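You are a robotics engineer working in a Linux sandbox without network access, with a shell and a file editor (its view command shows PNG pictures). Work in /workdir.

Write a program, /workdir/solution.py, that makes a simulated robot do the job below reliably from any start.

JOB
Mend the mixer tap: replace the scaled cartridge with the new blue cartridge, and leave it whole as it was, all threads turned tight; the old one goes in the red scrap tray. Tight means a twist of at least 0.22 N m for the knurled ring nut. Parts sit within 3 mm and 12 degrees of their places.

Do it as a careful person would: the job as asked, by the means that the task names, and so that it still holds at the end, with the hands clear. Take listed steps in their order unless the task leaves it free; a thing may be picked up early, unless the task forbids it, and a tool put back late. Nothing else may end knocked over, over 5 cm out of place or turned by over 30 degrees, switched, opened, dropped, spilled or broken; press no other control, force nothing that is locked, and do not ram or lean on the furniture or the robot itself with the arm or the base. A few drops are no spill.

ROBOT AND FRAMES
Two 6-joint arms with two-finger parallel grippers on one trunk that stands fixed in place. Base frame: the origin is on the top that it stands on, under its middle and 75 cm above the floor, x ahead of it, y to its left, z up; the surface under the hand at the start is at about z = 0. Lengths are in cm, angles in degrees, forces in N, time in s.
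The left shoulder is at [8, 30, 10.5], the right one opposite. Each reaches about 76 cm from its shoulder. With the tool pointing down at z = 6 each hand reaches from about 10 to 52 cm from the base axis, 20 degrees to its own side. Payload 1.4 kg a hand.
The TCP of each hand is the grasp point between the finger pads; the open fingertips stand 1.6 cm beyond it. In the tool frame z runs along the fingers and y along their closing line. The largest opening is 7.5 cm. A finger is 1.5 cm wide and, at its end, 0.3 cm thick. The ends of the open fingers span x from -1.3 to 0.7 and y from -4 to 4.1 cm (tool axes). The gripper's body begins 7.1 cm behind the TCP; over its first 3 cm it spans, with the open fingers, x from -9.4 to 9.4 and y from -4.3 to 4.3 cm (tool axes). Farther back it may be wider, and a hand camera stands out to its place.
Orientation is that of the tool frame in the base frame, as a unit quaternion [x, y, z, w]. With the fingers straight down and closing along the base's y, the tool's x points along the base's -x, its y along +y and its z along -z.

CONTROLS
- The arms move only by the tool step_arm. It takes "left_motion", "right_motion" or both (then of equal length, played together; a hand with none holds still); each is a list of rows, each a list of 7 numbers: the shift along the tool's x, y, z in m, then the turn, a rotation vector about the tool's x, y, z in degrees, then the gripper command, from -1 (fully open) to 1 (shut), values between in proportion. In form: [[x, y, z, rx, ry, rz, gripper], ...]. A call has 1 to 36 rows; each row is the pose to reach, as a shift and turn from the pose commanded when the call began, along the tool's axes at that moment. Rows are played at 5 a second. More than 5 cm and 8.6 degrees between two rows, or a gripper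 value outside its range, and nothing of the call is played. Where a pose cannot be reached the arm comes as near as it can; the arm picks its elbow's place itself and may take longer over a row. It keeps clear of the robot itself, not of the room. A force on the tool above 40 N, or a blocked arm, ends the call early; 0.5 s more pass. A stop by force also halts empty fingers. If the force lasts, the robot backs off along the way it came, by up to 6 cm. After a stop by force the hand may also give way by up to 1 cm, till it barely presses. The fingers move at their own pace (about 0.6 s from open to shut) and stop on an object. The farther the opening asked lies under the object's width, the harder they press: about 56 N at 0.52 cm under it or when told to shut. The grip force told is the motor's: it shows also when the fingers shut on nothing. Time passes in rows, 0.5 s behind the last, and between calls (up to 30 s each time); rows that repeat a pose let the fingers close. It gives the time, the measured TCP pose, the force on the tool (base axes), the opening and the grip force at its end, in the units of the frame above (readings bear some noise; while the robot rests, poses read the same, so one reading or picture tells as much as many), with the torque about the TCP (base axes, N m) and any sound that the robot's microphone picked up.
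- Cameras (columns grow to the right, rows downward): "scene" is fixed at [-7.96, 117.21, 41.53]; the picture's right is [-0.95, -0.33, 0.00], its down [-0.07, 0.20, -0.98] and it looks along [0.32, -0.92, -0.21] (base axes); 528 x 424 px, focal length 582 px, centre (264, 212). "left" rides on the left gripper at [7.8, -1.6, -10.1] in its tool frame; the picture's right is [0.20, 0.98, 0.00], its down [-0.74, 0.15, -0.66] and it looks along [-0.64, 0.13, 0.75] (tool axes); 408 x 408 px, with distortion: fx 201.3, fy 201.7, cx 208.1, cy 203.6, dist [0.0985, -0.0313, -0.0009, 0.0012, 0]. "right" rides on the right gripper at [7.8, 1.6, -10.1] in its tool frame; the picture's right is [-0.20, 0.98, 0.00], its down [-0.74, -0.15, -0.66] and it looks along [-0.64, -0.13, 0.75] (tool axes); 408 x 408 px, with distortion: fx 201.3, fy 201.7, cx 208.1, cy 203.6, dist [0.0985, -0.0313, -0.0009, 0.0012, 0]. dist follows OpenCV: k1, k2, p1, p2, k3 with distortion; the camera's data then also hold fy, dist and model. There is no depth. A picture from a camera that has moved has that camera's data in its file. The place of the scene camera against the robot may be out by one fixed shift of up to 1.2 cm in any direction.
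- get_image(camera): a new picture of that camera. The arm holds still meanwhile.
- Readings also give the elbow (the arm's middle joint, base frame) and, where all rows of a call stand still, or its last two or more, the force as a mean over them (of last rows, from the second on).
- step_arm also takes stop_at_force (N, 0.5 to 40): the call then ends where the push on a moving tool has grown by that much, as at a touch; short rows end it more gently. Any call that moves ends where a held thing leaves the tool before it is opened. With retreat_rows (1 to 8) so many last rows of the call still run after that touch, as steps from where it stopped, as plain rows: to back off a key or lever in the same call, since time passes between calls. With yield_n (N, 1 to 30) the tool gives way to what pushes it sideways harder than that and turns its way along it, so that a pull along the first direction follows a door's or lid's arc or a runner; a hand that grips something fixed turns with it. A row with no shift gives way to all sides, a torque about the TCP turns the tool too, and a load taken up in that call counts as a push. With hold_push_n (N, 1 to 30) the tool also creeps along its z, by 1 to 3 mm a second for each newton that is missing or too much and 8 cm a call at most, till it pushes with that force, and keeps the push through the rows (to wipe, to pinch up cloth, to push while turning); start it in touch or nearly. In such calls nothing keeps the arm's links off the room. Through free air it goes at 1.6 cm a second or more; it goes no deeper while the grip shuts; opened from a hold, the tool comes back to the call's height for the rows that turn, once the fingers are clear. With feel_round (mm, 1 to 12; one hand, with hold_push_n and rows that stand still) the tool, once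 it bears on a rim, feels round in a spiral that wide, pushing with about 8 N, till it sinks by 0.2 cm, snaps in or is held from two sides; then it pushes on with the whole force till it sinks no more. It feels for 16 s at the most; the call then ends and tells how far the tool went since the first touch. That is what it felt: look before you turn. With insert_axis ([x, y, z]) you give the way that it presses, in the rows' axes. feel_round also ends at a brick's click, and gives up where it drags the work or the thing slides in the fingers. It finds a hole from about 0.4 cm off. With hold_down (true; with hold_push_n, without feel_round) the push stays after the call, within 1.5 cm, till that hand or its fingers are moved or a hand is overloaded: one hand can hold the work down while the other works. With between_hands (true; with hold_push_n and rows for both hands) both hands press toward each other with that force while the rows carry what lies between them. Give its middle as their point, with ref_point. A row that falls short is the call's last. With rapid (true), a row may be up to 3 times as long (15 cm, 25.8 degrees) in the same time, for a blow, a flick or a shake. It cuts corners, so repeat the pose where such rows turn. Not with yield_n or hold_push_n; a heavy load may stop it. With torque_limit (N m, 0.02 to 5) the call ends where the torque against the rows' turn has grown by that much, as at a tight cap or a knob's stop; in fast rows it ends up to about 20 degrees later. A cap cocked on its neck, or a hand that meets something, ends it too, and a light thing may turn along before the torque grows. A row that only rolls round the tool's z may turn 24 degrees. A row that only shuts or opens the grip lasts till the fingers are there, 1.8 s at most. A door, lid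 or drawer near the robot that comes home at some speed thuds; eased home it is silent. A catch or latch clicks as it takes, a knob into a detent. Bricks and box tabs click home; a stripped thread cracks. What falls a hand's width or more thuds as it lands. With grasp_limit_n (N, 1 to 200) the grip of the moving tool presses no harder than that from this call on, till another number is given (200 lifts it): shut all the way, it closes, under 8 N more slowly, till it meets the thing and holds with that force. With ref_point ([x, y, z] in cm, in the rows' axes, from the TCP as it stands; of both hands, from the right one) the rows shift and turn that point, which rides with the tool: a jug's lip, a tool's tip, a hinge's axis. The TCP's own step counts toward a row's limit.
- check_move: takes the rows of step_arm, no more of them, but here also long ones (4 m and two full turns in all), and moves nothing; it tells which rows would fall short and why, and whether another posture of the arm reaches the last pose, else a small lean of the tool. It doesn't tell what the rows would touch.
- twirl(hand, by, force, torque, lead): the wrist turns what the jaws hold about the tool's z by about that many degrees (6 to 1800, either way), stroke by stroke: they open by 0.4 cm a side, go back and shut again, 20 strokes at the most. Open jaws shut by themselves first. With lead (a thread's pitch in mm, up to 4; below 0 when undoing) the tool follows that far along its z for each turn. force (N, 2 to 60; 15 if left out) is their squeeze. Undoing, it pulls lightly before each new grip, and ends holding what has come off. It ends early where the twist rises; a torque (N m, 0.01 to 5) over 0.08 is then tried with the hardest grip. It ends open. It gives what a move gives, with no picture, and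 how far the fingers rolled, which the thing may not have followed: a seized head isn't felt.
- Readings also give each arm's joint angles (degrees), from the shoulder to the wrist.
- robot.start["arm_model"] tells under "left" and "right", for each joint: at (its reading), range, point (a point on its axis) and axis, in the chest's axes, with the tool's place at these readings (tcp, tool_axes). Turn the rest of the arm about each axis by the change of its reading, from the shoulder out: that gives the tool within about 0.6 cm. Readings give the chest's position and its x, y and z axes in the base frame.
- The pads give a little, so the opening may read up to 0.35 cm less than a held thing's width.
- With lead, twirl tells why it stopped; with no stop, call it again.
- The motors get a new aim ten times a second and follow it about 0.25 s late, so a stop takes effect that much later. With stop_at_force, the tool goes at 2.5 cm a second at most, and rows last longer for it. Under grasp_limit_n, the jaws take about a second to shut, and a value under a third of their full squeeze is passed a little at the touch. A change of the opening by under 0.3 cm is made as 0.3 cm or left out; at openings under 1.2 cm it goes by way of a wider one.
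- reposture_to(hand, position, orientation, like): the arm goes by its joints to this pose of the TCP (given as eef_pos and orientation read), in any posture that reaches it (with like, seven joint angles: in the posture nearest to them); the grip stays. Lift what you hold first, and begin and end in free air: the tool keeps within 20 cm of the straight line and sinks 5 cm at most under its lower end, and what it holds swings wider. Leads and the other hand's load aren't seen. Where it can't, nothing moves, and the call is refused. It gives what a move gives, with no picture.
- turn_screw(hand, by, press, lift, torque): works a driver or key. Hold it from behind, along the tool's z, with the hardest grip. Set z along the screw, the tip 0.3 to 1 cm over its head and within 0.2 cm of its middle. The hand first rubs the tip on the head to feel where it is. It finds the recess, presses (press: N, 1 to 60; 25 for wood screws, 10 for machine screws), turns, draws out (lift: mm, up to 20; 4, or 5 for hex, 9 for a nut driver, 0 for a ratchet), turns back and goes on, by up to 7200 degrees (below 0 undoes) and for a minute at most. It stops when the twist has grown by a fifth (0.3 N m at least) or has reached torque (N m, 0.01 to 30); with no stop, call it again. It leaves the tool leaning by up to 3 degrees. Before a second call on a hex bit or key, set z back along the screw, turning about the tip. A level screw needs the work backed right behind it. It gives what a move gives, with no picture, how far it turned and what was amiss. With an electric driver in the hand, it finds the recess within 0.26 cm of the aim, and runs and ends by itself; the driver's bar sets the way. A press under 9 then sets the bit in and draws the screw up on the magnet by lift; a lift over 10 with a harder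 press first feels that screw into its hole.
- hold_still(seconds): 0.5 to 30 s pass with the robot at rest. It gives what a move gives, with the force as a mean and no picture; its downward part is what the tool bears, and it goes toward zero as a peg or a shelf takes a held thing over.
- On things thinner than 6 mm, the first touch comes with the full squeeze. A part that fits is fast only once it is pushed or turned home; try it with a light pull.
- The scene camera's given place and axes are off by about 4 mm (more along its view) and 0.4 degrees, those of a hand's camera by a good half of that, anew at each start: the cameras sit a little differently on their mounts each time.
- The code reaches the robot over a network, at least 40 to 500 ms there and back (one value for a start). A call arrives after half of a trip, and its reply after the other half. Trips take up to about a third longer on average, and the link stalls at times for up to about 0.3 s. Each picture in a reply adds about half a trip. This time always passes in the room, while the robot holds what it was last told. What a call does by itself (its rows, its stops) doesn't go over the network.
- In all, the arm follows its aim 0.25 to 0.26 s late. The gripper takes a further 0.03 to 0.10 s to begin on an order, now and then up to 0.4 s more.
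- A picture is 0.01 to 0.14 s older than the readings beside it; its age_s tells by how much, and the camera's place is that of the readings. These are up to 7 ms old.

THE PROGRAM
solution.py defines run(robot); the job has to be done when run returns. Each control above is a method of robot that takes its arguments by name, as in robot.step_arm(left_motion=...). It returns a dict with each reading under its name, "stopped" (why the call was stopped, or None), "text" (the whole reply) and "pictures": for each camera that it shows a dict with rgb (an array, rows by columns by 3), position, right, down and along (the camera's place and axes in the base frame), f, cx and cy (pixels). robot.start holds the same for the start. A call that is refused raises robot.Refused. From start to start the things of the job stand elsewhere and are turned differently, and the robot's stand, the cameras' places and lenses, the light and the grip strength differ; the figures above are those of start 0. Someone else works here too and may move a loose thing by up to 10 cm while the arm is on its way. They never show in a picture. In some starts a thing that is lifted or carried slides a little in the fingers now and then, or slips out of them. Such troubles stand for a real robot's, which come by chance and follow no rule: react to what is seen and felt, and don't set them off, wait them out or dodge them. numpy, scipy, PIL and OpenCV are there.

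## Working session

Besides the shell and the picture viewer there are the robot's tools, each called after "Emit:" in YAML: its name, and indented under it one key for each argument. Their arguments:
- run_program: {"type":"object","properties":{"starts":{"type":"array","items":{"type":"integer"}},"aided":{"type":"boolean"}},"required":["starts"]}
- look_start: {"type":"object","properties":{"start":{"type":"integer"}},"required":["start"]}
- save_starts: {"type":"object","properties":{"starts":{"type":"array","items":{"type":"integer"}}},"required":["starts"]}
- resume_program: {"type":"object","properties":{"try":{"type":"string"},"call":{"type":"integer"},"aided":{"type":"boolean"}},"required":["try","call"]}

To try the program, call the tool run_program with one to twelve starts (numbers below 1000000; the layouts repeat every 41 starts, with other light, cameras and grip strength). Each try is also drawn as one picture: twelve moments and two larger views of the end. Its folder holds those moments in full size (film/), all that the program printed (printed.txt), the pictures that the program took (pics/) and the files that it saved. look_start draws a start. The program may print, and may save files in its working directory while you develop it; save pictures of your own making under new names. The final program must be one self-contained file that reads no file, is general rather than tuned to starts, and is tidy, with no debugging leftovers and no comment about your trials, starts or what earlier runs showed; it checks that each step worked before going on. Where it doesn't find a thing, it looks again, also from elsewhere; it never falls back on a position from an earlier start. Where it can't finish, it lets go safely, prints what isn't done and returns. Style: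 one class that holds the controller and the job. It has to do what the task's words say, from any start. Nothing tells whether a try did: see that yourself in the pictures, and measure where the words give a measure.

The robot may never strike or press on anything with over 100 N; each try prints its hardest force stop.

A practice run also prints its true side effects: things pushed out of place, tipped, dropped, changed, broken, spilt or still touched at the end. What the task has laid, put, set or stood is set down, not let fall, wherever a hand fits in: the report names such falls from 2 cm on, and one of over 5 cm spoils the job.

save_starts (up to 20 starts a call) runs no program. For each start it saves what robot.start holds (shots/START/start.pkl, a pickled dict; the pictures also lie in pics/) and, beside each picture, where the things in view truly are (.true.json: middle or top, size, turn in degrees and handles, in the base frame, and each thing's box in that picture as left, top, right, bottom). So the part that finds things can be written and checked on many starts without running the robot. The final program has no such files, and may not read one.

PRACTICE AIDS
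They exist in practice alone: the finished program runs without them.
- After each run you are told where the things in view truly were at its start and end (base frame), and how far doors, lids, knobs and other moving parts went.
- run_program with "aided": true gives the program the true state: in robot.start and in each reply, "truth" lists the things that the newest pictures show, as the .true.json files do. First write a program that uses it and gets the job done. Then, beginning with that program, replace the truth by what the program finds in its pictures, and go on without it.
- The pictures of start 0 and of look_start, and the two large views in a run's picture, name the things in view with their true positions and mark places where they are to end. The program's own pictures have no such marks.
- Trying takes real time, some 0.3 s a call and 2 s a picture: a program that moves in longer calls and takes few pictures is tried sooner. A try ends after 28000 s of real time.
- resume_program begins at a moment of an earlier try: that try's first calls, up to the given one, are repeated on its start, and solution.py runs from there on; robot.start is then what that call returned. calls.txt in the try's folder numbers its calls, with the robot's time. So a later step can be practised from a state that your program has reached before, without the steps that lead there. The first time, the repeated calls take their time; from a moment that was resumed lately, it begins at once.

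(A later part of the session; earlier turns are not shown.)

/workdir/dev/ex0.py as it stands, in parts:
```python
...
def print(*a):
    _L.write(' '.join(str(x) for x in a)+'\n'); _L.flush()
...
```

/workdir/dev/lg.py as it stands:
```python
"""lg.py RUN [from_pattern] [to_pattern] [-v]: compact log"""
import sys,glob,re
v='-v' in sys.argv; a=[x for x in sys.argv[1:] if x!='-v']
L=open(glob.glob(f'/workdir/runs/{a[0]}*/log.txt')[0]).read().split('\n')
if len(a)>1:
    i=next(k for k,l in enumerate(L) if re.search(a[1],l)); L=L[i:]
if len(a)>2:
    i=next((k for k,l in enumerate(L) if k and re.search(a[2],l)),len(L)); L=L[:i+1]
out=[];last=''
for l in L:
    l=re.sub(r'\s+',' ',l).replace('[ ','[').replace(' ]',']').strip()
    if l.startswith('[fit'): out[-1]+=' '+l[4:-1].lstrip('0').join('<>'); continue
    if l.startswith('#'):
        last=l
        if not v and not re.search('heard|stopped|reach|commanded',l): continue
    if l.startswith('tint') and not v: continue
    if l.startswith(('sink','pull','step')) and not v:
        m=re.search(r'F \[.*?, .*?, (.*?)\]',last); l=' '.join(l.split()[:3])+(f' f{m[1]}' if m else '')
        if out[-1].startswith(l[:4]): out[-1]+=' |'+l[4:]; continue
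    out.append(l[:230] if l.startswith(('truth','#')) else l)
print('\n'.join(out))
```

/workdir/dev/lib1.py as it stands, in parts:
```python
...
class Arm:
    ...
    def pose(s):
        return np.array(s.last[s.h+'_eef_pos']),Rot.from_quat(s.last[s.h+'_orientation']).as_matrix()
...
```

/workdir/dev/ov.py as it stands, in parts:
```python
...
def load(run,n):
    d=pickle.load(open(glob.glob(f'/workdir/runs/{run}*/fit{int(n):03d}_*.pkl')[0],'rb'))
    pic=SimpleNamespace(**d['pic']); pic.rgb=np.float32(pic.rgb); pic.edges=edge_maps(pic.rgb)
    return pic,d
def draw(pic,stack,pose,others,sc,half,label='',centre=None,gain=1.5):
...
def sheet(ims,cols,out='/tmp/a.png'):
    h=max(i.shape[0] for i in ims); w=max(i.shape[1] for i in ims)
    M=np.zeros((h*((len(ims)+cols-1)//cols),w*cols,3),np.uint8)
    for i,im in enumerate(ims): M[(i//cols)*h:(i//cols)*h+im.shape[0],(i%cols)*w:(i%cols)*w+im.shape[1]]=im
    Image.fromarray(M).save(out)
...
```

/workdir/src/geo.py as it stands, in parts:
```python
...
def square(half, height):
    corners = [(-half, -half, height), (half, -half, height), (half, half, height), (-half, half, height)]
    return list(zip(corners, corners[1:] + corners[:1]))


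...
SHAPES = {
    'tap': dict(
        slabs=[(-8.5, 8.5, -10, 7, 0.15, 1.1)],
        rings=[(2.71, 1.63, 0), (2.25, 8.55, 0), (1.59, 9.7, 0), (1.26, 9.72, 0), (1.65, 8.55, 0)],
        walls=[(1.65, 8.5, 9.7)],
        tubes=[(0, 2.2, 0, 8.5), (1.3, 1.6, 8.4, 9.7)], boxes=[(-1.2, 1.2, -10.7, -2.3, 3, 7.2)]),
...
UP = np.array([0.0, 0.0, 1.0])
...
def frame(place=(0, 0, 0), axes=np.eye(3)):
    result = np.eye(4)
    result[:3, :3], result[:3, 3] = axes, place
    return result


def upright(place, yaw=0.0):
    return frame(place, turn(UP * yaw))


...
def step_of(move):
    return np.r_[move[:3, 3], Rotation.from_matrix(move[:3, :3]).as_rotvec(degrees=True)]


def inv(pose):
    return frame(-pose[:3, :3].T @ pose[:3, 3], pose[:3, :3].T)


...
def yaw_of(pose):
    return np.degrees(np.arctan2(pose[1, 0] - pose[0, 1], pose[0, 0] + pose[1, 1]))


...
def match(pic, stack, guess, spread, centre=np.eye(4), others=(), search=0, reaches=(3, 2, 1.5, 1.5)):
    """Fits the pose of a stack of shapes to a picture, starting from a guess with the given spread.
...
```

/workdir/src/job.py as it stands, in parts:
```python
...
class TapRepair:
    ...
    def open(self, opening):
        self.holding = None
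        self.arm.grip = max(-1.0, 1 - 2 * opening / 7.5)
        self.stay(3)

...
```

```bash
cd /workdir && python3 dev/lg.py 017_start8 '===== 3' | head -120
```

```text
===== 3 remove ['dome'] call 81 cpu 7.58
GRASP dome [-0.03 -0.1 1.85 0. 0. 75.]
track plate [-0.08 -0.04 0.05 -0.03 0.3 0.22] support 0.74 341 <27>
track plate [0.14 0.15 0.07 -0.05 0.28 -0.03] support 0.68 324 <28>
#89 t182.0 n9 l [23.89 1.9 12.84] err [0.03 -0.07 -0.25] [-0.2 0.4 0.3] F [-1.3, 2.1, -2.6] T [-0.05, 0.03, 0.03] w 4.54 33.30 ['heard: pop']
truth ring.nut [24.3, 1.6, 9.5] y-145 t0; dome.cove [24.6, 1.2, 15.8] y-145 t3
held dome [0.04 -0.01 -0.09 -0.05 -0.65 0.05] support 0.80 87 <29>
track plate [0.04 -0.12 0.16 0.07 0.19 -0.17] support 0.86 268 <30>
truth dome.cove [28.2, 33.7, 19.0] y-67 t6
track board [0.05 0.01 -0.27 -0.06 0.01 -0.08] support 0.73 158 <31>
spot new cartridge [37.63 28.26 1.1] -90.90 moved [0.07 0.03 -0.02] support 0.83 180 <32>
spot for dome 6.09 [26.87 26.66 1.24]
truth dome.cove [27.4, 26.5, 3.9] y-85 t1
held dome [-0.04 0.01 0.06 0.06 0.52 -0.01] support 0.80 87 <33>
sink 0.90 1.00 f1.7 | 0.60 0.68 f2.0 | 0.30 0.25 f0.6 | -0.00 0.15 f9.7
truth dome.cove [27.4, 26.4, 2.2] y-85 t0
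spot dome [26.85 26.72 1.36] -84.60 moved [-0.02 -0.02 -0.06] support 0.54 107 <34>
scan dome [(array([26.61, 27.04]), 0, 0.47), (array([34.48, 16.47]), 0, 0.0), (array([35.78, 20.39]), 0, 0.16), (array([23.2 , 13.85]), 0, 0.24)]
scan dome [(array([26.44, 27.11]), 0, 0.51), (array([40.55, 31.49]), 0, 0.18), (array([28.78, 40.09]), 0, 0.32)]
scan dome [(array([26.85, 27.08]), 0, 0.46), (array([21.35, 6.92]), 0, 0.31), (array([22.68, 13.84]), 0, 0.27), (array([19.34, 9.01]), 0, 0.42), (array([22.96, 11.81]), 0, 0.34), (array([28.93, 2.94]), 0, 0.24), (array([21.44, 3.77]), 0, 0.23), (array([32.42, 2.66]), 0, 0.23), (array([19.91, 5.19]), 0, 0.23), (array([23.14, 8.62]), 0, 0.22), (array([20.59, 12.76]), 0, 0.2)]
scan dome [(array([26.58, 26.9]), 0, 0.58), (array([47.39, 34.52]), 0, 0.0), (array([49.98, 23.77]), 0, 0.5), (array([49.32, 16.93]), 0, 0.32), (array([45.13, 35.82]), 0, 0.11), (array([23.93, 28.45]), 0, 0.28), (array([46.4 , 16.94]), 0, 0.13), (array([48.22, 18.79]), 0, 0.26), (array([41.95, 26.18]), 0, 0.29)]
spot dome [26.75 26.92 1.08] 0.04 moved [0.17 0.02 -0.08] support 0.57 107 <35>
TROUBLE the dome has moved remove
spot dome [26.77 27.05 1.04] 0.05 moved [0.02 0.13 -0.04] support 0.53 107 <36>
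scan dome [(array([26.65, 27.06]), 0, 0.49), (array([39.05, 29.67]), 0, 0.38), (array([35.98, 20.37]), 0, 0.26), (array([34.87, 16.23]), 0, 0.0), (array([24.11, 13.19]), 0, 0.26), (array([42.67, 18.]), 0, 0.23)]
scan dome [(array([26.45, 27.09]), 0, 0.45), (array([38.83, 26.33]), 0, 0.32), (array([25.65, 38.44]), 0, 0.27), (array([28.89, 40.06]), 0, 0.26)]
scan dome [(array([26.85, 27.04]), 0, 0.52), (array([21.19, 7.23]), 0, 0.3), (array([22.94, 11.79]), 0, 0.34), (array([19.27, 9.03]), 0, 0.36), (array([28.98, 2.86]), 0, 0.23), (array([31.13, 2.77]), 0, 0.17), (array([21.43, 3.82]), 0, 0.24), (array([19.88, 5.17]), 0, 0.23), (array([23.13, 8.63]), 0, 0.24), (array([27.23, 23.88]), 0, 0.29)]
scan dome [(array([26.64, 26.86]), 0, 0.69), (array([24.14, 23.01]), 0, 0.28), (array([47.71, 35.32]), 0, 0.05), (array([49.25, 16.92]), 0, 0.35), (array([45.19, 36.09]), 0, 0.11), (array([50.02, 23.55]), 0, 0.5), (array([49.18, 10.61]), 0, 0.47), (array([41.92, 25.98]), 0, 0.32), (array([46.97, 15.64]), 0, 0.14), (array([23.97, 28.64]), 0, 0.23), (array([49.65, 28.83]), 0, 0.19), (array([27.17, 23.78]), 0, 0.22)]
spot dome [26.71 26.91 1.11] 0.04 moved [0.07 0.05 -0.06] support 0.55 107 <37>
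TROUBLE the dome has moved remove
spot dome [26.72 27.01 1.08] 0.04 moved [0.01 0.1 -0.04] support 0.50 107 <38>
scan dome [(array([26.63, 27.01]), 0, 0.5), (array([35.91, 20.22]), 0, 0.19), (array([34.03, 15.95]), 0, 0.03), (array([23.16, 13.83]), 0, 0.24), (array([24.59, 39.3]), 0, 0.18)]
scan dome [(array([26.47, 27.07]), 0, 0.46), (array([25.73, 38.43]), 0, 0.31), (array([28.96, 40.09]), 0, 0.34)]
scan dome [(array([26.87, 27.09]), 0, 0.5), (array([21.43, 6.93]), 0, 0.42), (array([22.73, 13.92]), 0, 0.25), (array([29.14, 2.81]), 0, 0.22), (array([19.37, 9.04]), 0, 0.36), (array([31.26, 2.8]), 0, 0.18), (array([20. , 5.21]), 0, 0.29), (array([23.21, 8.69]), 0, 0.23), (array([27.64, 23.94]), 0, 0.25), (array([23.92, 5.1]), 0, 0.29)]
scan dome [(array([26.59, 26.9]), 0, 0.59), (array([47.49, 16.26]), 0, 0.48), (array([47.15, 34.83]), 0, 0.0), (array([50.02, 23.64]), 0, 0.52), (array([48.32, 18.76]), 0, 0.32), (array([49.31, 17.]), 0, 0.36), (array([25.4 , 23.97]), 0, 0.21), (array([40.05, 30.47]), 0, 0.21), (array([41.89, 26.06]), 0, 0.28), (array([49.51, 28.91]), 0, 0.2), (array([45.58, 17.34]), 0, 0.1), (array([23.93, 28.51]), 0, 0.13)]
spot dome [26.69 26.88 1.13] 0.06 moved [0.1 -0.03 -0.06] support 0.58 106 <39>
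TROUBLE the dome has moved remove
spot dome [26.66 26.97 1.08] 0.06 moved [-0.03 0.09 -0.04] support 0.51 107 <40>
scan dome [(array([26.59, 26.99]), 0, 0.47), (array([35.79, 20.29]), 0, 0.24), (array([34.84, 15.94]), 0, 0.0), (array([24.59, 39.29]), 0, 0.17), (array([23.13, 13.83]), 0, 0.3)]
scan dome [(array([26.47, 27.09]), 0, 0.51), (array([38.8 , 26.31]), 0, 0.31), (array([28.93, 40.12]), 0, 0.3), (array([27.32, 42.]), 0, 0.22), (array([24.43, 39.18]), 0, 0.26)]
scan dome [(array([26.81, 27.06]), 0, 0.5), (array([21.15, 7.38]), 0, 0.46), (array([22.95, 13.49]), 0, 0.3), (array([29.15, 2.66]), 0, 0.2), (array([19.34, 9.]), 0, 0.4), (array([31.09, 2.78]), 0, 0.17), (array([19.98, 5.15]), 0, 0.24), (array([21.46, 3.76]), 0, 0.26), (array([23.16, 8.66]), 0, 0.23), (array([20.7 , 12.83]), 0, 0.26)]
scan dome [(array([26.59, 26.89]), 0, 0.66), (array([47.16, 16.37]), 0, 0.34), (array([24.06, 23.07]), 0, 0.34), (array([47.73, 34.86]), 0, 0.04), (array([49.19, 10.48]), 0, 0.58), (array([49.22, 17.06]), 0, 0.34), (array([50.02, 23.63]), 0, 0.53), (array([45.1 , 36.13]), 0, 0.11), (array([42.43, 26.17]), 0, 0.29), (array([46.02, 18.11]), 0, 0.15), (array([26.47, 22.41]), 0, 0.15)]
spot dome [26.76 26.88 1.08] 0.05 moved [0.17 -0.01 -0.07] support 0.58 106 <41>
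TROUBLE the dome has moved remove
END call 157 cpu 15.92
```

```bash
cd /workdir && python3 dev/ov.py 017_start8 4 3.2 52 34r 34 35r 35 36r 36 33r 33
```

```text
(no output)
```

View /tmp/a.png

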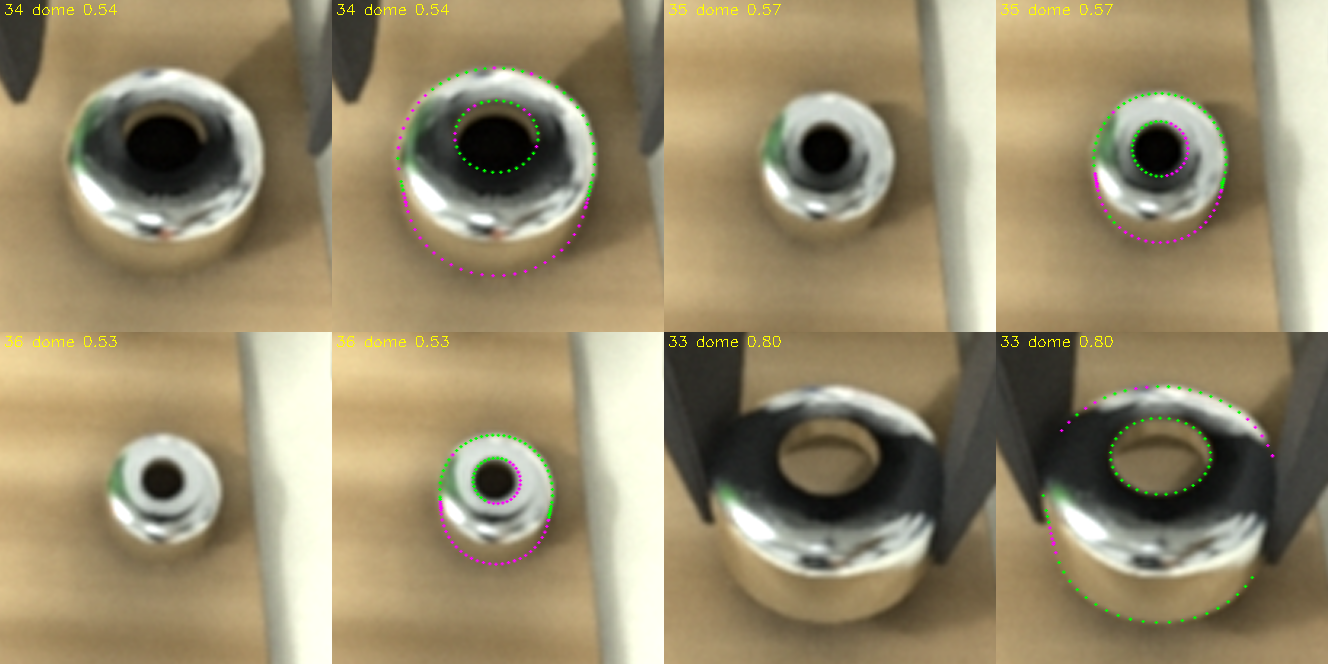

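```bash
cd /workdir && cat > dev/t2.py <<'E'
import sys,glob
sys.path.insert(0,'/workdir/dev')
from ov import *
import geo
np.set_printoptions(suppress=True,precision=2,linewidth=200)
fs=[f for f in sorted(glob.glob('runs/01[4-7]*/fit*_dom.pkl'))]
D=[]
for f in fs:
    run=f.split('/')[1]; n=int(f.split('fit')[-1][:3]); pic,d=load(run,n)
    if d['holding'] is None and d['fit']['pose'][2,3]<3: D.append((run,n,pic,d))
print(len(D))
base=dict(geo.SHAPES['dome'])
for label,sh in [('old',base)]+[(f'h{h} r{r} hole{ho}',dict(base,rings=[(r,h,0),(2.3,2.21,0.58),(ho,2.3,0)],walls=[])) for h in (1.55,1.65,1.75,1.85) for r in (2.3,) for ho in (0.9,0.95)]:
    geo.SHAPES['dome']=sh
    S=[match(pic,{'dome':0.0},levelled_ if 0 else d['fit']['pose'],(1,1,0.12,0.4,0.4,4),frame(UP),d['others'],6) for _,_,pic,d in D]
    print(label,np.array([s.support for s in S]),np.mean([s.support for s in S]).round(2),S[0].count, np.mean([s.pose[:3,3]-d[3]['fit']['pose'][:3,3] for s,d in zip(S,D)],0))
E
python3 dev/t2.py
```

```text
34
old [0.8  0.73 0.46 0.39 0.41 0.63 0.63 0.75 0.38 0.37 0.43 0.35 0.4  0.33 0.66 0.57 0.7  0.42 0.5  0.44 0.69 0.73 0.85 0.36 0.36 0.35 0.56 0.59 0.54 0.54 0.51 0.59 0.52 0.59] 0.53 107 [ 0.06 -0.01 -0.02]
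h1.55 r2.3 hole0.9 [0.74 0.73 0.37 0.4  0.28 0.52 0.57 0.5  0.41 0.38 0.34 0.42 0.43 0.31 0.63 0.59 0.65 0.38 0.39 0.39 0.73 0.72 0.71 0.43 0.28 0.33 0.61 0.84 0.88 0.84 0.84 0.85 0.85 0.86] 0.56 107 [ 0.01  0.01 -0.02]
h1.55 r2.3 hole0.95 [0.74 0.79 0.42 0.39 0.27 0.58 0.67 0.58 0.35 0.41 0.35 0.35 0.45 0.35 0.61 0.65 0.67 0.34 0.38 0.41 0.79 0.74 0.87 0.4  0.29 0.33 0.68 0.8  0.8  0.71 0.78 0.77 0.8  0.81] 0.57 108 [ 0.02  0.03 -0.03]
h1.65 r2.3 hole0.9 [0.75 0.73 0.37 0.38 0.28 0.63 0.61 0.53 0.39 0.43 0.34 0.45 0.46 0.35 0.66 0.66 0.62 0.43 0.35 0.41 0.69 0.74 0.79 0.45 0.34 0.34 0.63 0.86 0.92 0.86 0.88 0.91 0.88 0.88] 0.59 113 [-0.01  0.01 -0.01]
h1.65 r2.3 hole0.95 [0.74 0.82 0.41 0.36 0.27 0.71 0.73 0.68 0.35 0.42 0.36 0.35 0.43 0.37 0.7  0.7  0.72 0.38 0.38 0.42 0.72 0.83 0.87 0.41 0.33 0.34 0.68 0.83 0.84 0.8  0.82 0.84 0.86 0.83] 0.6 114 [-0.02  0.03 -0.02]
h1.75 r2.3 hole0.9 [0.75 0.69 0.36 0.37 0.29 0.68 0.68 0.63 0.37 0.4  0.37 0.45 0.42 0.37 0.76 0.76 0.72 0.45 0.37 0.41 0.77 0.78 0.8  0.5  0.35 0.34 0.7  0.87 0.91 0.86 0.84 0.92 0.87 0.91] 0.61 122 [-0.02  0.02 -0.03]
h1.75 r2.3 hole0.95 [0.76 0.75 0.4  0.38 0.28 0.76 0.77 0.72 0.35 0.39 0.33 0.4  0.41 0.35 0.8  0.8  0.8  0.38 0.35 0.44 0.79 0.79 0.86 0.4  0.32 0.33 0.81 0.83 0.84 0.8  0.8  0.89 0.84 0.84] 0.61 123 [-0.02  0.02 -0.04]
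h1.85 r2.3 hole0.9 [0.8  0.72 0.35 0.38 0.29 0.75 0.75 0.75 0.39 0.32 0.36 0.43 0.43 0.36 0.8  0.79 0.8  0.44 0.37 0.38 0.74 0.75 0.82 0.5  0.34 0.37 0.75 0.89 0.88 0.86 0.84 0.85 0.84 0.89] 0.62 122 [-0.01  0.06 -0.04]
h1.85 r2.3 hole0.95 [0.88 0.8  0.4  0.48 0.27 0.76 0.75 0.74 0.37 0.4  0.33 0.44 0.39 0.35 0.82 0.74 0.82 0.41 0.37 0.44 0.77 0.86 0.87 0.4  0.35 0.37 0.77 0.82 0.84 0.8  0.8  0.85 0.84 0.84] 0.62 123 [-0.02  0.02 -0.05]
```

```bash
cd /workdir && python3 dev/lg.py 017_start3 'mount' '===== 3' | cut -c1-260
```

```text
mount right [7.97 1.74 -10.61] 0.95
mount left [7.51 -1.62 -10.11] 0.99
===== 0 look_round [] call 0 cpu 0.53
truth mixer.tap [20.4, -0.6, 4.9] y-106 t0; blue.cart [35.7, 18.8, 4.5] y-104 t0; dome.cove [22.0, -1.0, 9.6] y-106 t0; mixer.leve [19.3, -0.3, 13.2] y-106 t0; parts.boar [30.5, 26.3, 0.6] y-104 t0; scrap.tray [32.9, -31.7, 1.1] y
slab tray [33.75 -31.75] -120.00 0.78
fits [0.95, 0.95, 0.95, 0.95] [33.23 -31.54 -0.49] -118.77 <1>
truth colla.ring [22.0, -1.0, 11.2] y-106 t0
slab plate [22.5 -0.25] -99.00 0.48
slab plate [21.75 -1.] -105.00 0.58
fits [0.44, 0.41, 0.34, 0.4] [23.22 -1.23 0.56] -102.51 <2>
slab plate [21. 32.75] -174.00 0.14
slab plate [21.75 -1.] -105.00 0.67
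fits [0.8, 0.5, 0.45, 0.45] [23.43 -1.47 0.4] -103.31 <3>
calib [-0.01 0.12 0.11 0.86 -1.08 0.41 22.33 -1.06 -0. -103.28] 0.27 0.80 <4>
calib [-0.04 0.28 -0.73 1.56 -2.1 -2.38 21.74 -1.33 0.3 -106.26] 1.03 0.73 <5>
calib [-0.04 0.8 -1.03 1.49 -2.31 -2.92 21.67 -1.56 0.24 -106.95] 5.19 0.77 <6>
calib [-0.04 1.06 -1.42 1.59 -2.08 -2.18 21.81 -1.56 0.31 -106.15] 5.03 0.68 <7>
calib [-0.03 1.32 -1.59 1.55 -1.91 -1.62 21.9 -1.59 0.28 -105.59] 4.63 0.74 <8>
calib [-0.03 1.31 -1.43 1.39 -1.83 -1.67 21.93 -1.6 0.21 -105.69] 4.22 0.79 <9>
calib [-0.04 0.82 -1.15 1.59 -2.01 -2.77 21.74 -1.42 0.33 -106.87] 3.62 0.77
slab board [30. 26.75] -105.00 0.65
fits [0.96, 0.89, 0.96, 0.89] [29.11 26.54 0.87] -104.78 <10>
scan new cartridge [(array([33.22, 19.4]), -151, 0.47)]
scan new cartridge []
scan new cartridge [(array([35.51, 18.52]), -100, 0.84), (array([25.26, 5.81]), 5, 0.17), (array([27.44, 5.42]), 165, 0.2), (array([24.06, 2.38]), -56, 0.29), (array([20.42, 0.08]), -101, 0.36)]
spot new cartridge [35.39 18.64 1.84] -104.48 moved [-0.1 -0.14 -0.1] support 0.71 180 <11>
===== 1 remove ['lever'] call 33 cpu 7.08
GRASP lever [-0. -0.1 1.84 4.71 -4.71 89.91]
track plate [-0.07 -0.04 -0.05 -0.05 0.06 -0.04] support 0.77 281 <12>
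track plate [-0. 0.13 -0.02 -0.1 -0.03 0.09] support 0.79 279 <13>
#44 t79.3 n11 l [21.76 -1.34 16.52] err [0.06 -0.08 0.22] [-0.7 -0.7 -0.] F [-3.7, 5.6, -4.7] T [-0.11, -0.03, -0.1] w 3.69 58.70 ['heard: pop']
truth mixer.leve [19.5, -0.4, 16.5] y-105 t1
held lever [-0.02 0.01 0.01 -0.07 -2.07 -0.01] support 0.76 106 <14>
track plate [-0.04 -0.13 -0.09 -0.06 -0.04 -0.19] support 0.84 166 <15>
truth mixer.leve [23.6, 27.4, 19.1] y-97 t2
track board [0.16 0.23 0.44 -0.08 0.03 -0.65] support 0.77 133 <16>
spot new cartridge [34.97 18.93 1.79] -106.58 moved [-0.17 -0.48 -0.05] support 0.62 180 <17>
spot for lever 6.89 [32.71 33.17 1.88]
#49 t89.3 n17 l [32.69 33.16 5.59] err [-0.13 0.06 1.77] [0.3 0.2 0.4] F [-0.5, 0.3, -0.3] T [0.02, 0.0, -0.03] w 0.00 45.00 stopped in row 15 (left hand): the held thing left the tool; the commanded pose is now the measured one [
TROUBLE the lever slipped out of the fingers play
truth mixer.leve [29.6, 32.4, 2.3] y-76 t0
spot lever [31.69 33.15 1.86] -79.85 moved [-0.03 -0.89 -0.02] support 0.64 120 <18>
===== 2 remove ['collar'] call 55 cpu 7.79
GRASP collar [-0.03 -0.1 1.78 0. 0. 75.]
truth scale.cart [21.8, -1.0, 10.1] y-106 t0
track plate [-0. 0.08 -0.09 -0.04 0.04 0.24] support 0.76 406 <19>
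track plate [0.09 0.02 0.03 -0.02 -0.04 -0.07] support 0.74 384 <20>
TROUBLE the fingers missed the collar take_hold
GRASP collar [-0.1 0. 1.78 0. 0. 0.]
track plate [0.14 -0.11 0.01 0.13 0. -0.11] support 0.78 420 <21>
track plate [0.12 -0.06 0.09 0.06 -0.11 -0.1] support 0.75 399 <22>
truth colla.ring [22.0, -1.6, 15.3] y-106 t4
held collar [-0.05 0. 0.02 -0.03 0.16 -0.01] support 0.85 87 <23>
track plate [-0.09 0.03 0.07 0.15 0.01 0.15] support 0.73 320 <24>
truth colla.ring [26.8, 26.9, 18.5] y-8 t8
track board [0. -0.01 0.46 -0.05 0.06 0.1] support 0.80 142 <25>
spot new cartridge [34.99 18.96 1.72] -106.79 moved [-0.04 0. -0.07] support 0.71 180 <26>
spot for collar 6.76 [39.43 31.34 1.89]
truth colla.ring [39.2, 31.8, 4.4] y-9 t2
held collar [0. 0. 0.1 -0.14 -0.42 -0.] support 0.89 87 <27>
sink 0.90 0.93 f1.5 | 0.60 0.63 f3.0 | 0.30 0.19 f1.6 | 0.00 -0.09 f0.9 | -0.30 -0.25 f3.8 | -0.60 -0.60 f2.6 | -0.90 -0.91 f1.4
truth colla.ring [39.3, 31.7, 1.6] y-8 t0
spot collar [39.28 31.43 0.92] 2.47 moved [-0.09 0.14 -0.07] support 0.87 119 <28>
===== 3 remove ['dome'] call 95 cpu 8.81
```

```bash
cd /workdir && python3 - <<'E'
import json,glob
for s in range(20):
    f=glob.glob(f'shots/{s}/pics/*scene*.true.json')[0]
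    t=json.load(open(f)); t=t['things'] if isinstance(t,dict) else t
    print(s,[(x['name'][:12],x.get('size'),x.get('centre')) for x in t if any(k in x['name'] for k in('board','tray','mixer tap'))])
E
python3 dev/ov.py 017_start3 3 1.1 0 10 16 25 3 6 9
```

```text
0 [('mixer tap', [17.0, 17.4, 9.7], [30.4, 15.0, 4.9]), ('red scrap tr', [14.2, 14.2], None), ('mixer tap le', [42.0, 19.3, 26.5], [56.8, 15.6, 13.3]), ('spare parts ', [22.0, 24.0, 1.1], [31.1, 46.5, 0.6]), ('red scrap tr', [15.0, 15.0, 2.2], [30.2, -8.5, 1.1])]
1 [('mixer tap', [17.0, 17.4, 9.7], [34.0, 13.6, 4.9]), ('red scrap tr', [14.2, 14.2], None), ('mixer tap le', [42.0, 19.3, 26.5], [56.9, 21.1, 13.3]), ('spare parts ', [22.0, 24.0, 1.1], [29.7, 43.0, 0.6]), ('red scrap tr', [15.0, 15.0, 2.2], [34.8, -11.0, 1.1])]
2 [('mixer tap', [17.0, 17.4, 9.7], [29.8, 12.5, 4.9]), ('red scrap tr', [14.2, 14.2], None), ('spare parts ', [22.0, 24.0, 1.1], [33.5, 40.4, 0.6]), ('red scrap tr', [15.0, 15.0, 2.2], [30.5, -10.2, 1.1]), ('mixer tap le', [42.0, 19.3, 26.5], [55.1, 4.5, 13.3])]
3 [('mixer tap', [17.0, 17.4, 9.7], [20.4, -0.6, 4.9]), ('red scrap tr', [14.2, 14.2], None), ('red scrap tr', [15.0, 15.0, 2.2], [32.9, -31.7, 1.1]), ('spare parts ', [22.0, 24.0, 1.1], [30.5, 26.3, 0.6]), ('mixer tap le', [42.0, 19.3, 26.5], [57.5, -2.3, 13.3])]
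4 [('mixer tap', [17.0, 17.4, 9.7], [23.9, 8.8, 4.9]), ('red scrap tr', [14.2, 14.2], None), ('spare parts ', [22.0, 24.0, 1.1], [30.0, 35.1, 0.6]), ('red scrap tr', [15.0, 15.0, 2.2], [28.5, -15.2, 1.1]), ('mixer tap le', [42.0, 19.3, 26.5], [56.8, 2.4, 13.3])]
5 [('mixer tap', [17.0, 17.4, 9.7], [23.0, 7.8, 4.9]), ('red scrap tr', [14.2, 14.2], None), ('spare parts ', [22.0, 24.0, 1.1], [30.3, 34.5, 0.6]), ('red scrap tr', [15.0, 15.0, 2.2], [26.0, -20.9, 1.1]), ('mixer tap le', [42.0, 19.3, 26.5], [54.8, -4.8, 13.3])]
6 [('mixer tap', [17.0, 17.4, 9.7], [34.0, 14.8, 4.9]), ('red scrap tr', [14.2, 14.2], None), ('spare parts ', [22.0, 24.0, 1.1], [32.1, 43.6, 0.6]), ('mixer tap le', [42.0, 19.3, 26.5], [57.3, 12.8, 13.3]), ('red scrap tr', [15.0, 15.0, 2.2], [29.5, -9.4, 1.1])]
7 [('mixer tap', [17.0, 17.4, 9.7], [35.6, 14.4, 4.9]), ('mixer tap le', [42.0, 19.3, 26.5], [58.3, 23.0, 13.3]), ('spare parts ', [22.0, 24.0, 1.1], [29.7, 42.1, 0.6]), ('red scrap tr', [15.0, 15.0, 2.2], [28.4, -7.2, 1.1])]
8 [('mixer tap', [17.0, 17.4, 9.7], [23.4, 3.0, 4.9]), ('red scrap tr', [14.2, 14.2], None), ('spare parts ', [22.0, 24.0, 1.1], [31.3, 33.5, 0.6]), ('red scrap tr', [15.0, 15.0, 2.2], [33.8, -23.5, 1.1]), ('mixer tap le', [42.0, 19.3, 26.5], [57.1, 7.7, 13.3])]
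9 [('mixer tap', [17.0, 17.4, 9.7], [20.7, 6.3, 4.9]), ('red scrap tr', [14.2, 14.2], None), ('spare parts ', [22.0, 24.0, 1.1], [32.3, 34.6, 0.6]), ('red scrap tr', [15.0, 15.0, 2.2], [29.3, -22.5, 1.1]), ('mixer tap le', [42.0, 19.3, 26.5], [58.0, 10.7, 13.3])]
10 [('mixer tap', [17.0, 17.4, 9.7], [30.0, 13.4, 4.9]), ('red scrap tr', [14.2, 14.2], None), ('spare parts ', [22.0, 24.0, 1.1], [33.0, 42.5, 0.6]), ('mixer tap le', [42.0, 19.3, 26.5], [57.5, 17.5, 13.3]), ('red scrap tr', [15.0, 15.0, 2.2], [27.2, -11.0, 1.1])]
11 [('mixer tap', [17.0, 17.4, 9.7], [34.1, 18.5, 4.9]), ('red scrap tr', [14.2, 14.2], None), ('spare parts ', [22.0, 24.0, 1.1], [28.2, 43.3, 0.6]), ('mixer tap le', [42.0, 19.3, 26.5], [58.1, 15.4, 13.3]), ('red scrap tr', [15.0, 15.0, 2.2], [28.2, -10.2, 1.1])]
12 [('mixer tap', [17.0, 17.4, 9.7], [29.3, 16.1, 4.9]), ('red scrap tr', [14.2, 14.2], None), ('spare parts ', [22.0, 24.0, 1.1], [32.2, 44.8, 0.6]), ('mixer tap le', [42.0, 19.3, 26.5], [54.3, 7.8, 13.3]), ('red scrap tr', [15.0, 15.0, 2.2], [26.8, -7.8, 1.1])]
13 [('mixer tap', [17.0, 17.4, 9.7], [27.7, 9.4, 4.9]), ('red scrap tr', [14.2, 14.2], None), ('spare parts ', [22.0, 24.0, 1.1], [32.7, 38.6, 0.6]), ('red scrap tr', [15.0, 15.0, 2.2], [35.9, -16.9, 1.1]), ('mixer tap le', [42.0, 19.3, 26.5], [58.2, 10.0, 13.3])]
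14 [('mixer tap', [17.0, 17.4, 9.7], [21.3, -0.6, 4.9]), ('red scrap tr', [14.2, 14.2], None), ('red scrap tr', [15.0, 15.0, 2.2], [33.8, -27.9, 1.1]), ('spare parts ', [22.0, 24.0, 1.1], [30.4, 25.7, 0.6]), ('mixer tap le', [42.0, 19.3, 26.5], [56.8, -15.7, 13.3])]
15 [('mixer tap', [17.0, 17.4, 9.7], [20.9, -0.9, 4.9]), ('red scrap tr', [14.2, 14.2], None), ('spare parts ', [22.0, 24.0, 1.1], [31.2, 23.1, 0.6]), ('red scrap tr', [15.0, 15.0, 2.2], [28.5, -26.2, 1.1]), ('mixer tap le', [42.0, 19.3, 26.5], [57.4, -2.9, 13.3])]
16 [('mixer tap', [17.0, 17.4, 9.7], [20.3, -3.7, 4.9]), ('red scrap tr', [14.2, 14.2], None), ('spare parts ', [22.0, 24.0, 1.1], [30.5, 22.5, 0.6]), ('red scrap tr', [15.0, 15.0, 2.2], [26.6, -26.4, 1.1]), ('mixer tap le', [42.0, 19.3, 26.5], [57.2, -3.5, 13.3])]
17 [('mixer tap', [17.0, 17.4, 9.7], [23.8, 5.8, 4.9]), ('red scrap tr', [14.2, 14.2], None), ('spare parts ', [22.0, 24.0, 1.1], [28.9, 34.6, 0.6]), ('mixer tap le', [42.0, 19.3, 26.5], [54.9, 19.5, 13.3]), ('red scrap tr', [15.0, 15.0, 2.2], [27.8, -21.7, 1.1])]
18 [('mixer tap', [17.0, 17.4, 9.7], [28.2, 5.5, 4.9]), ('red scrap tr', [14.2, 14.2], None), ('spare parts ', [22.0, 24.0, 1.1], [29.8, 30.3, 0.6]), ('red scrap tr', [15.0, 15.0, 2.2], [37.8, -16.8, 1.1]), ('mixer tap le', [42.0, 19.3, 26.5], [58.3, 16.3, 13.3])]
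19 [('mixer tap', [17.0, 17.4, 9.7], [26.3, 12.7, 4.9]), ('red scrap tr', [14.2, 14.2], None), ('spare parts ', [22.0, 24.0, 1.1], [30.4, 37.9, 0.6]), ('red scrap tr', [15.0, 15.0, 2.2], [27.2, -15.7, 1.1]), ('mixer tap le', [42.0, 19.3, 26.5], [52.1, 0.2, 13.3])]
```

View /tmp/a.png

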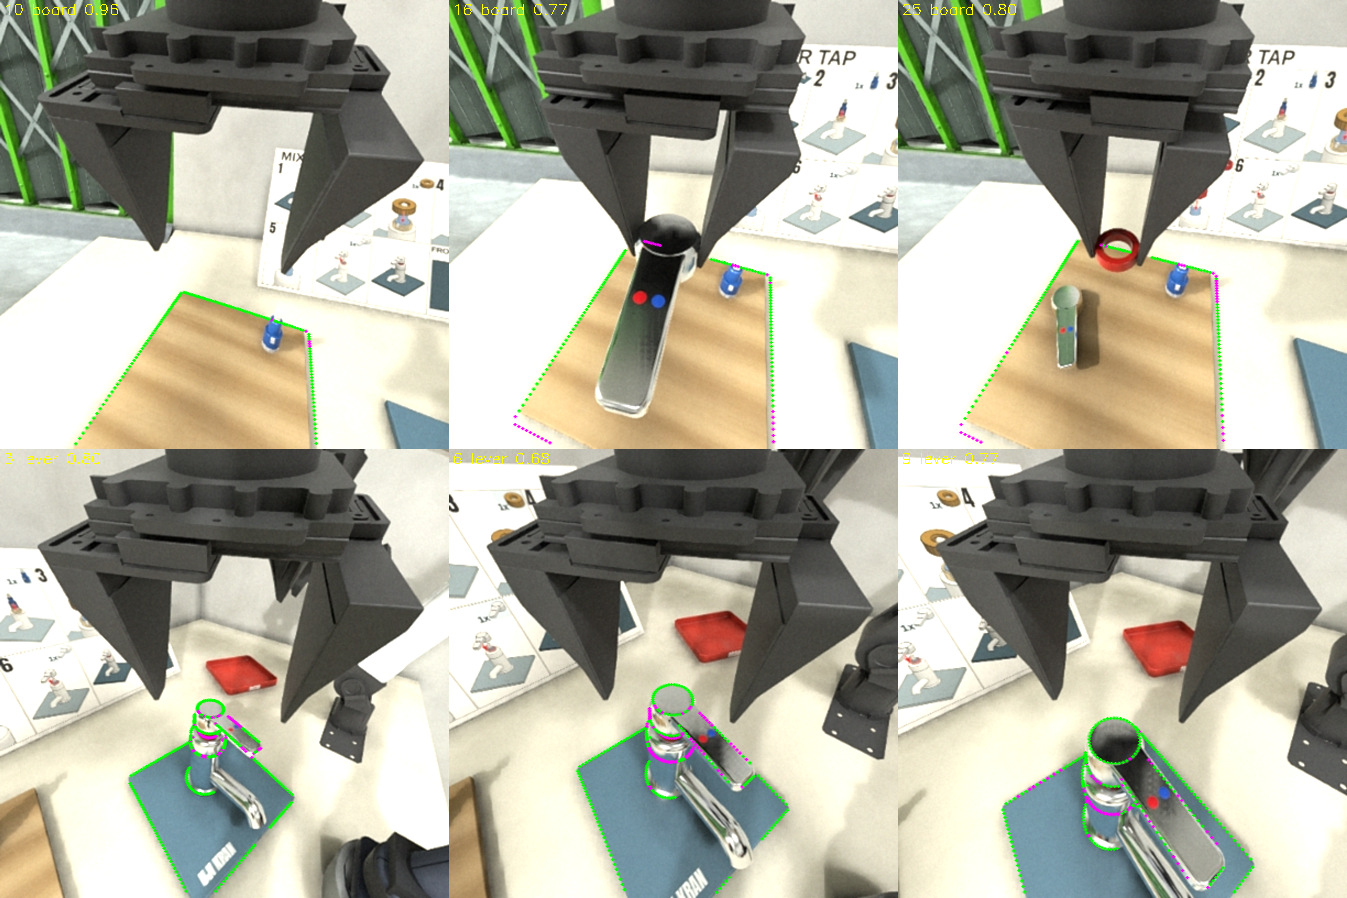

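```bash
cd /workdir && cat > dev/t3.py <<'E'
import sys,glob
sys.path.insert(0,'/workdir/dev')
from ov import *
import geo
np.set_printoptions(suppress=True,precision=2,linewidth=200)
for f in sorted(glob.glob('runs/017*/fit*_boa.pkl')):
    run=f.split('/')[1]; n=int(f.split('fit')[-1][:3]); pic,d=load(run,n)
    t=[x for x in d['truth'] if 'board' in x['name']]
    if not t: continue
    t=t[0]; P=upright([*t['centre'][:2],0],t['yaw'])
    out=[]
    for yaw in (0,90):
        fit=match(pic,{'board':0.0},P@upright([0,0,0],yaw),(2,2,2,2,2,6),frame(),d['others'],reaches=(14,9,6,3,2,1.5))
        out.append((round(fit.support,2),step_of(inv(P@upright([0,0,0],yaw))@fit.pose)))
    print(run,n,round(yaw_of(d['fit']['pose'])),t['yaw'],round(d['fit']['pose'][2,3],2),*out)
E
python3 dev/t3.py
```

```text
017_start1 9 -74 -73.0 0.87 (0.88, array([-0.44, -1.49,  0.87, -0.25,  1.51, -0.25])) (0.79, array([ 1.67,  0.76, -1.55,  1.56,  0.4 , -0.19]))
017_start1 15 -74 -73.0 1.03 (0.51, array([-0.25,  1.32,  1.18,  0.43, -0.73, -1.06])) (0.58, array([ 1.07,  0.61, -1.34,  0.05, -0.66, -1.11]))
017_start1 23 -74 -73.0 1.0 (0.85, array([-0.34, -1.69,  0.98,  0.21,  0.91, -0.74])) (0.6, array([ 1.31,  0.59, -1.35,  1.3 ,  0.51, -0.34]))
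017_start1 31 -74 -73.0 1.04 (0.45, array([-0.29,  1.14,  1.1 ,  0.05, -0.24, -0.82])) (0.57, array([ 1.35,  0.64, -1.49,  1.02, -0.04, -0.84]))
017_start1 51 -74 -73.0 1.03 (0.46, array([-0.27,  0.71,  1.26, -0.07, -0.49, -0.63])) (0.57, array([ 1.25,  0.58, -1.31,  1.13,  0.13, -0.62]))
017_start3 10 -105 -104.0 0.87 (0.96, array([ 0.15, -1.26,  0.89, -1.38,  1.03, -0.36])) (0.92, array([ 2.37,  0.11, -1.82,  1.  ,  1.37, -0.39]))
017_start3 16 -105 -104.0 0.78 (0.73, array([-0.01, -0.42,  0.11, -1.19,  0.72, -0.98])) (0.67, array([ 1.41,  0.08, -1.5 , -2.62,  1.04, -1.01]))
017_start3 25 -105 -104.0 0.79 (0.83, array([ 0.5 , -0.48,  0.68, -1.09,  4.06, -0.92])) (0.73, array([ 2.05, -0.11, -1.7 ,  0.72,  0.83, -0.92]))
017_start3 33 -105 -104.0 0.84 (0.83, array([ 0.48, -0.45,  0.7 , -1.27,  3.78, -0.97])) (0.6, array([ 2.05, -0.09, -1.65,  0.58,  0.9 , -0.99]))
017_start3 53 -105 -104.0 0.8 (0.83, array([-0.07, -0.36,  0.04, -1.23,  0.83, -0.82])) (0.67, array([ 2.01, -0.09, -1.66,  0.65,  0.81, -0.97]))
017_start5 9 -98 -97.0 0.03 (0.93, array([ 0.15, -0.93,  1.21, -0.69,  0.84, -0.15])) (0.84, array([ 2.47,  0.46, -1.43,  0.82,  0.59, -0.17]))
017_start5 15 -98 -97.0 0.12 (0.8, array([-0.48,  0.01,  0.11, -0.51,  0.09, -0.47])) (0.29, array([-0.14,  0.62, -0.21, -3.77,  0.98,  4.4 ]))
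017_start5 23 -98 -97.0 0.09 (0.7, array([ 0.3 ,  0.09,  0.75, -0.94,  4.22, -0.53])) (0.7, array([ 2.17,  0.34, -1.35,  0.11, -0.08, -0.74]))
017_start5 31 -98 -97.0 0.11 (0.66, array([ 0.17, -0.09,  0.77, -2.92,  0.14, -1.  ])) (0.6, array([ 1.72,  0.42, -1.14, -1.85,  0.35, -0.45]))
017_start5 51 -98 -97.0 0.1 (0.83, array([-0.47,  0.03,  0.08, -0.3 ,  0.46, -0.47])) (0.61, array([ 1.34,  0.5 , -0.96, -3.41,  0.34, -0.55]))
017_start8 9 -89 -89.0 0.09 (0.96, array([-0.15, -2.03,  1.2 , -0.83,  0.59,  0.88])) (0.87, array([ 1.53,  0.54, -1.45,  0.56,  0.81,  0.84]))
017_start8 15 -89 -89.0 0.16 (0.84, array([-0.23, -1.66,  1.13, -1.31,  1.07,  0.89])) (0.62, array([ 0.99,  0.63, -1.24, -1.02,  1.44,  0.96]))
017_start8 23 -89 -89.0 0.14 (0.82, array([-0.05, -1.02,  0.97, -1.2 ,  4.63,  0.69])) (0.72, array([ 1.32,  0.52, -1.4 ,  0.93,  0.85,  0.75]))
017_start8 31 -89 -89.0 0.14 (0.76, array([-0.07, -1.04,  0.92, -1.72,  3.33,  0.44])) (0.6, array([ 1.29,  0.5 , -1.4 ,  0.48,  0.83,  0.63]))
```

```bash
cd /workdir && cat > dev/t3.py <<'E'
import sys,glob
sys.path.insert(0,'/workdir/dev')
from ov import *
import geo
ims=[]
for run,n in (('017_start1',23),('017_start5',51)):
    pic,d=load(run,n)
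    t=[x for x in d['truth'] if 'board' in x['name']][0]; P=upright([*t['centre'][:2],0],t['yaw'])
    print(t)
    geo.SHAPES['board']=dict(lines=[((a[0]*11,a[1]*12,h),(b[0]*11,b[1]*12,h)) for h in (0,1.1) for a,b in square(1,0)])
    im=draw(pic,{'board':0.0},P,[],3.2,0,gain=1.0)
    ims.append(im[560:,:])
sheet(ims,1)
E
python3 dev/t3.py
```

```text
{'name': 'spare parts board', 'centre': [29.7, 43.0, 0.6], 'size': [22.0, 24.0, 1.1], 'yaw': -73.0, 'tilt': 0, 'foot_top_z': [0.0, 1.1]}
{'name': 'spare parts board', 'centre': [30.3, 34.5, 0.6], 'size': [22.0, 24.0, 1.1], 'yaw': -97.0, 'tilt': 0, 'foot_top_z': [0.0, 1.1]}
```

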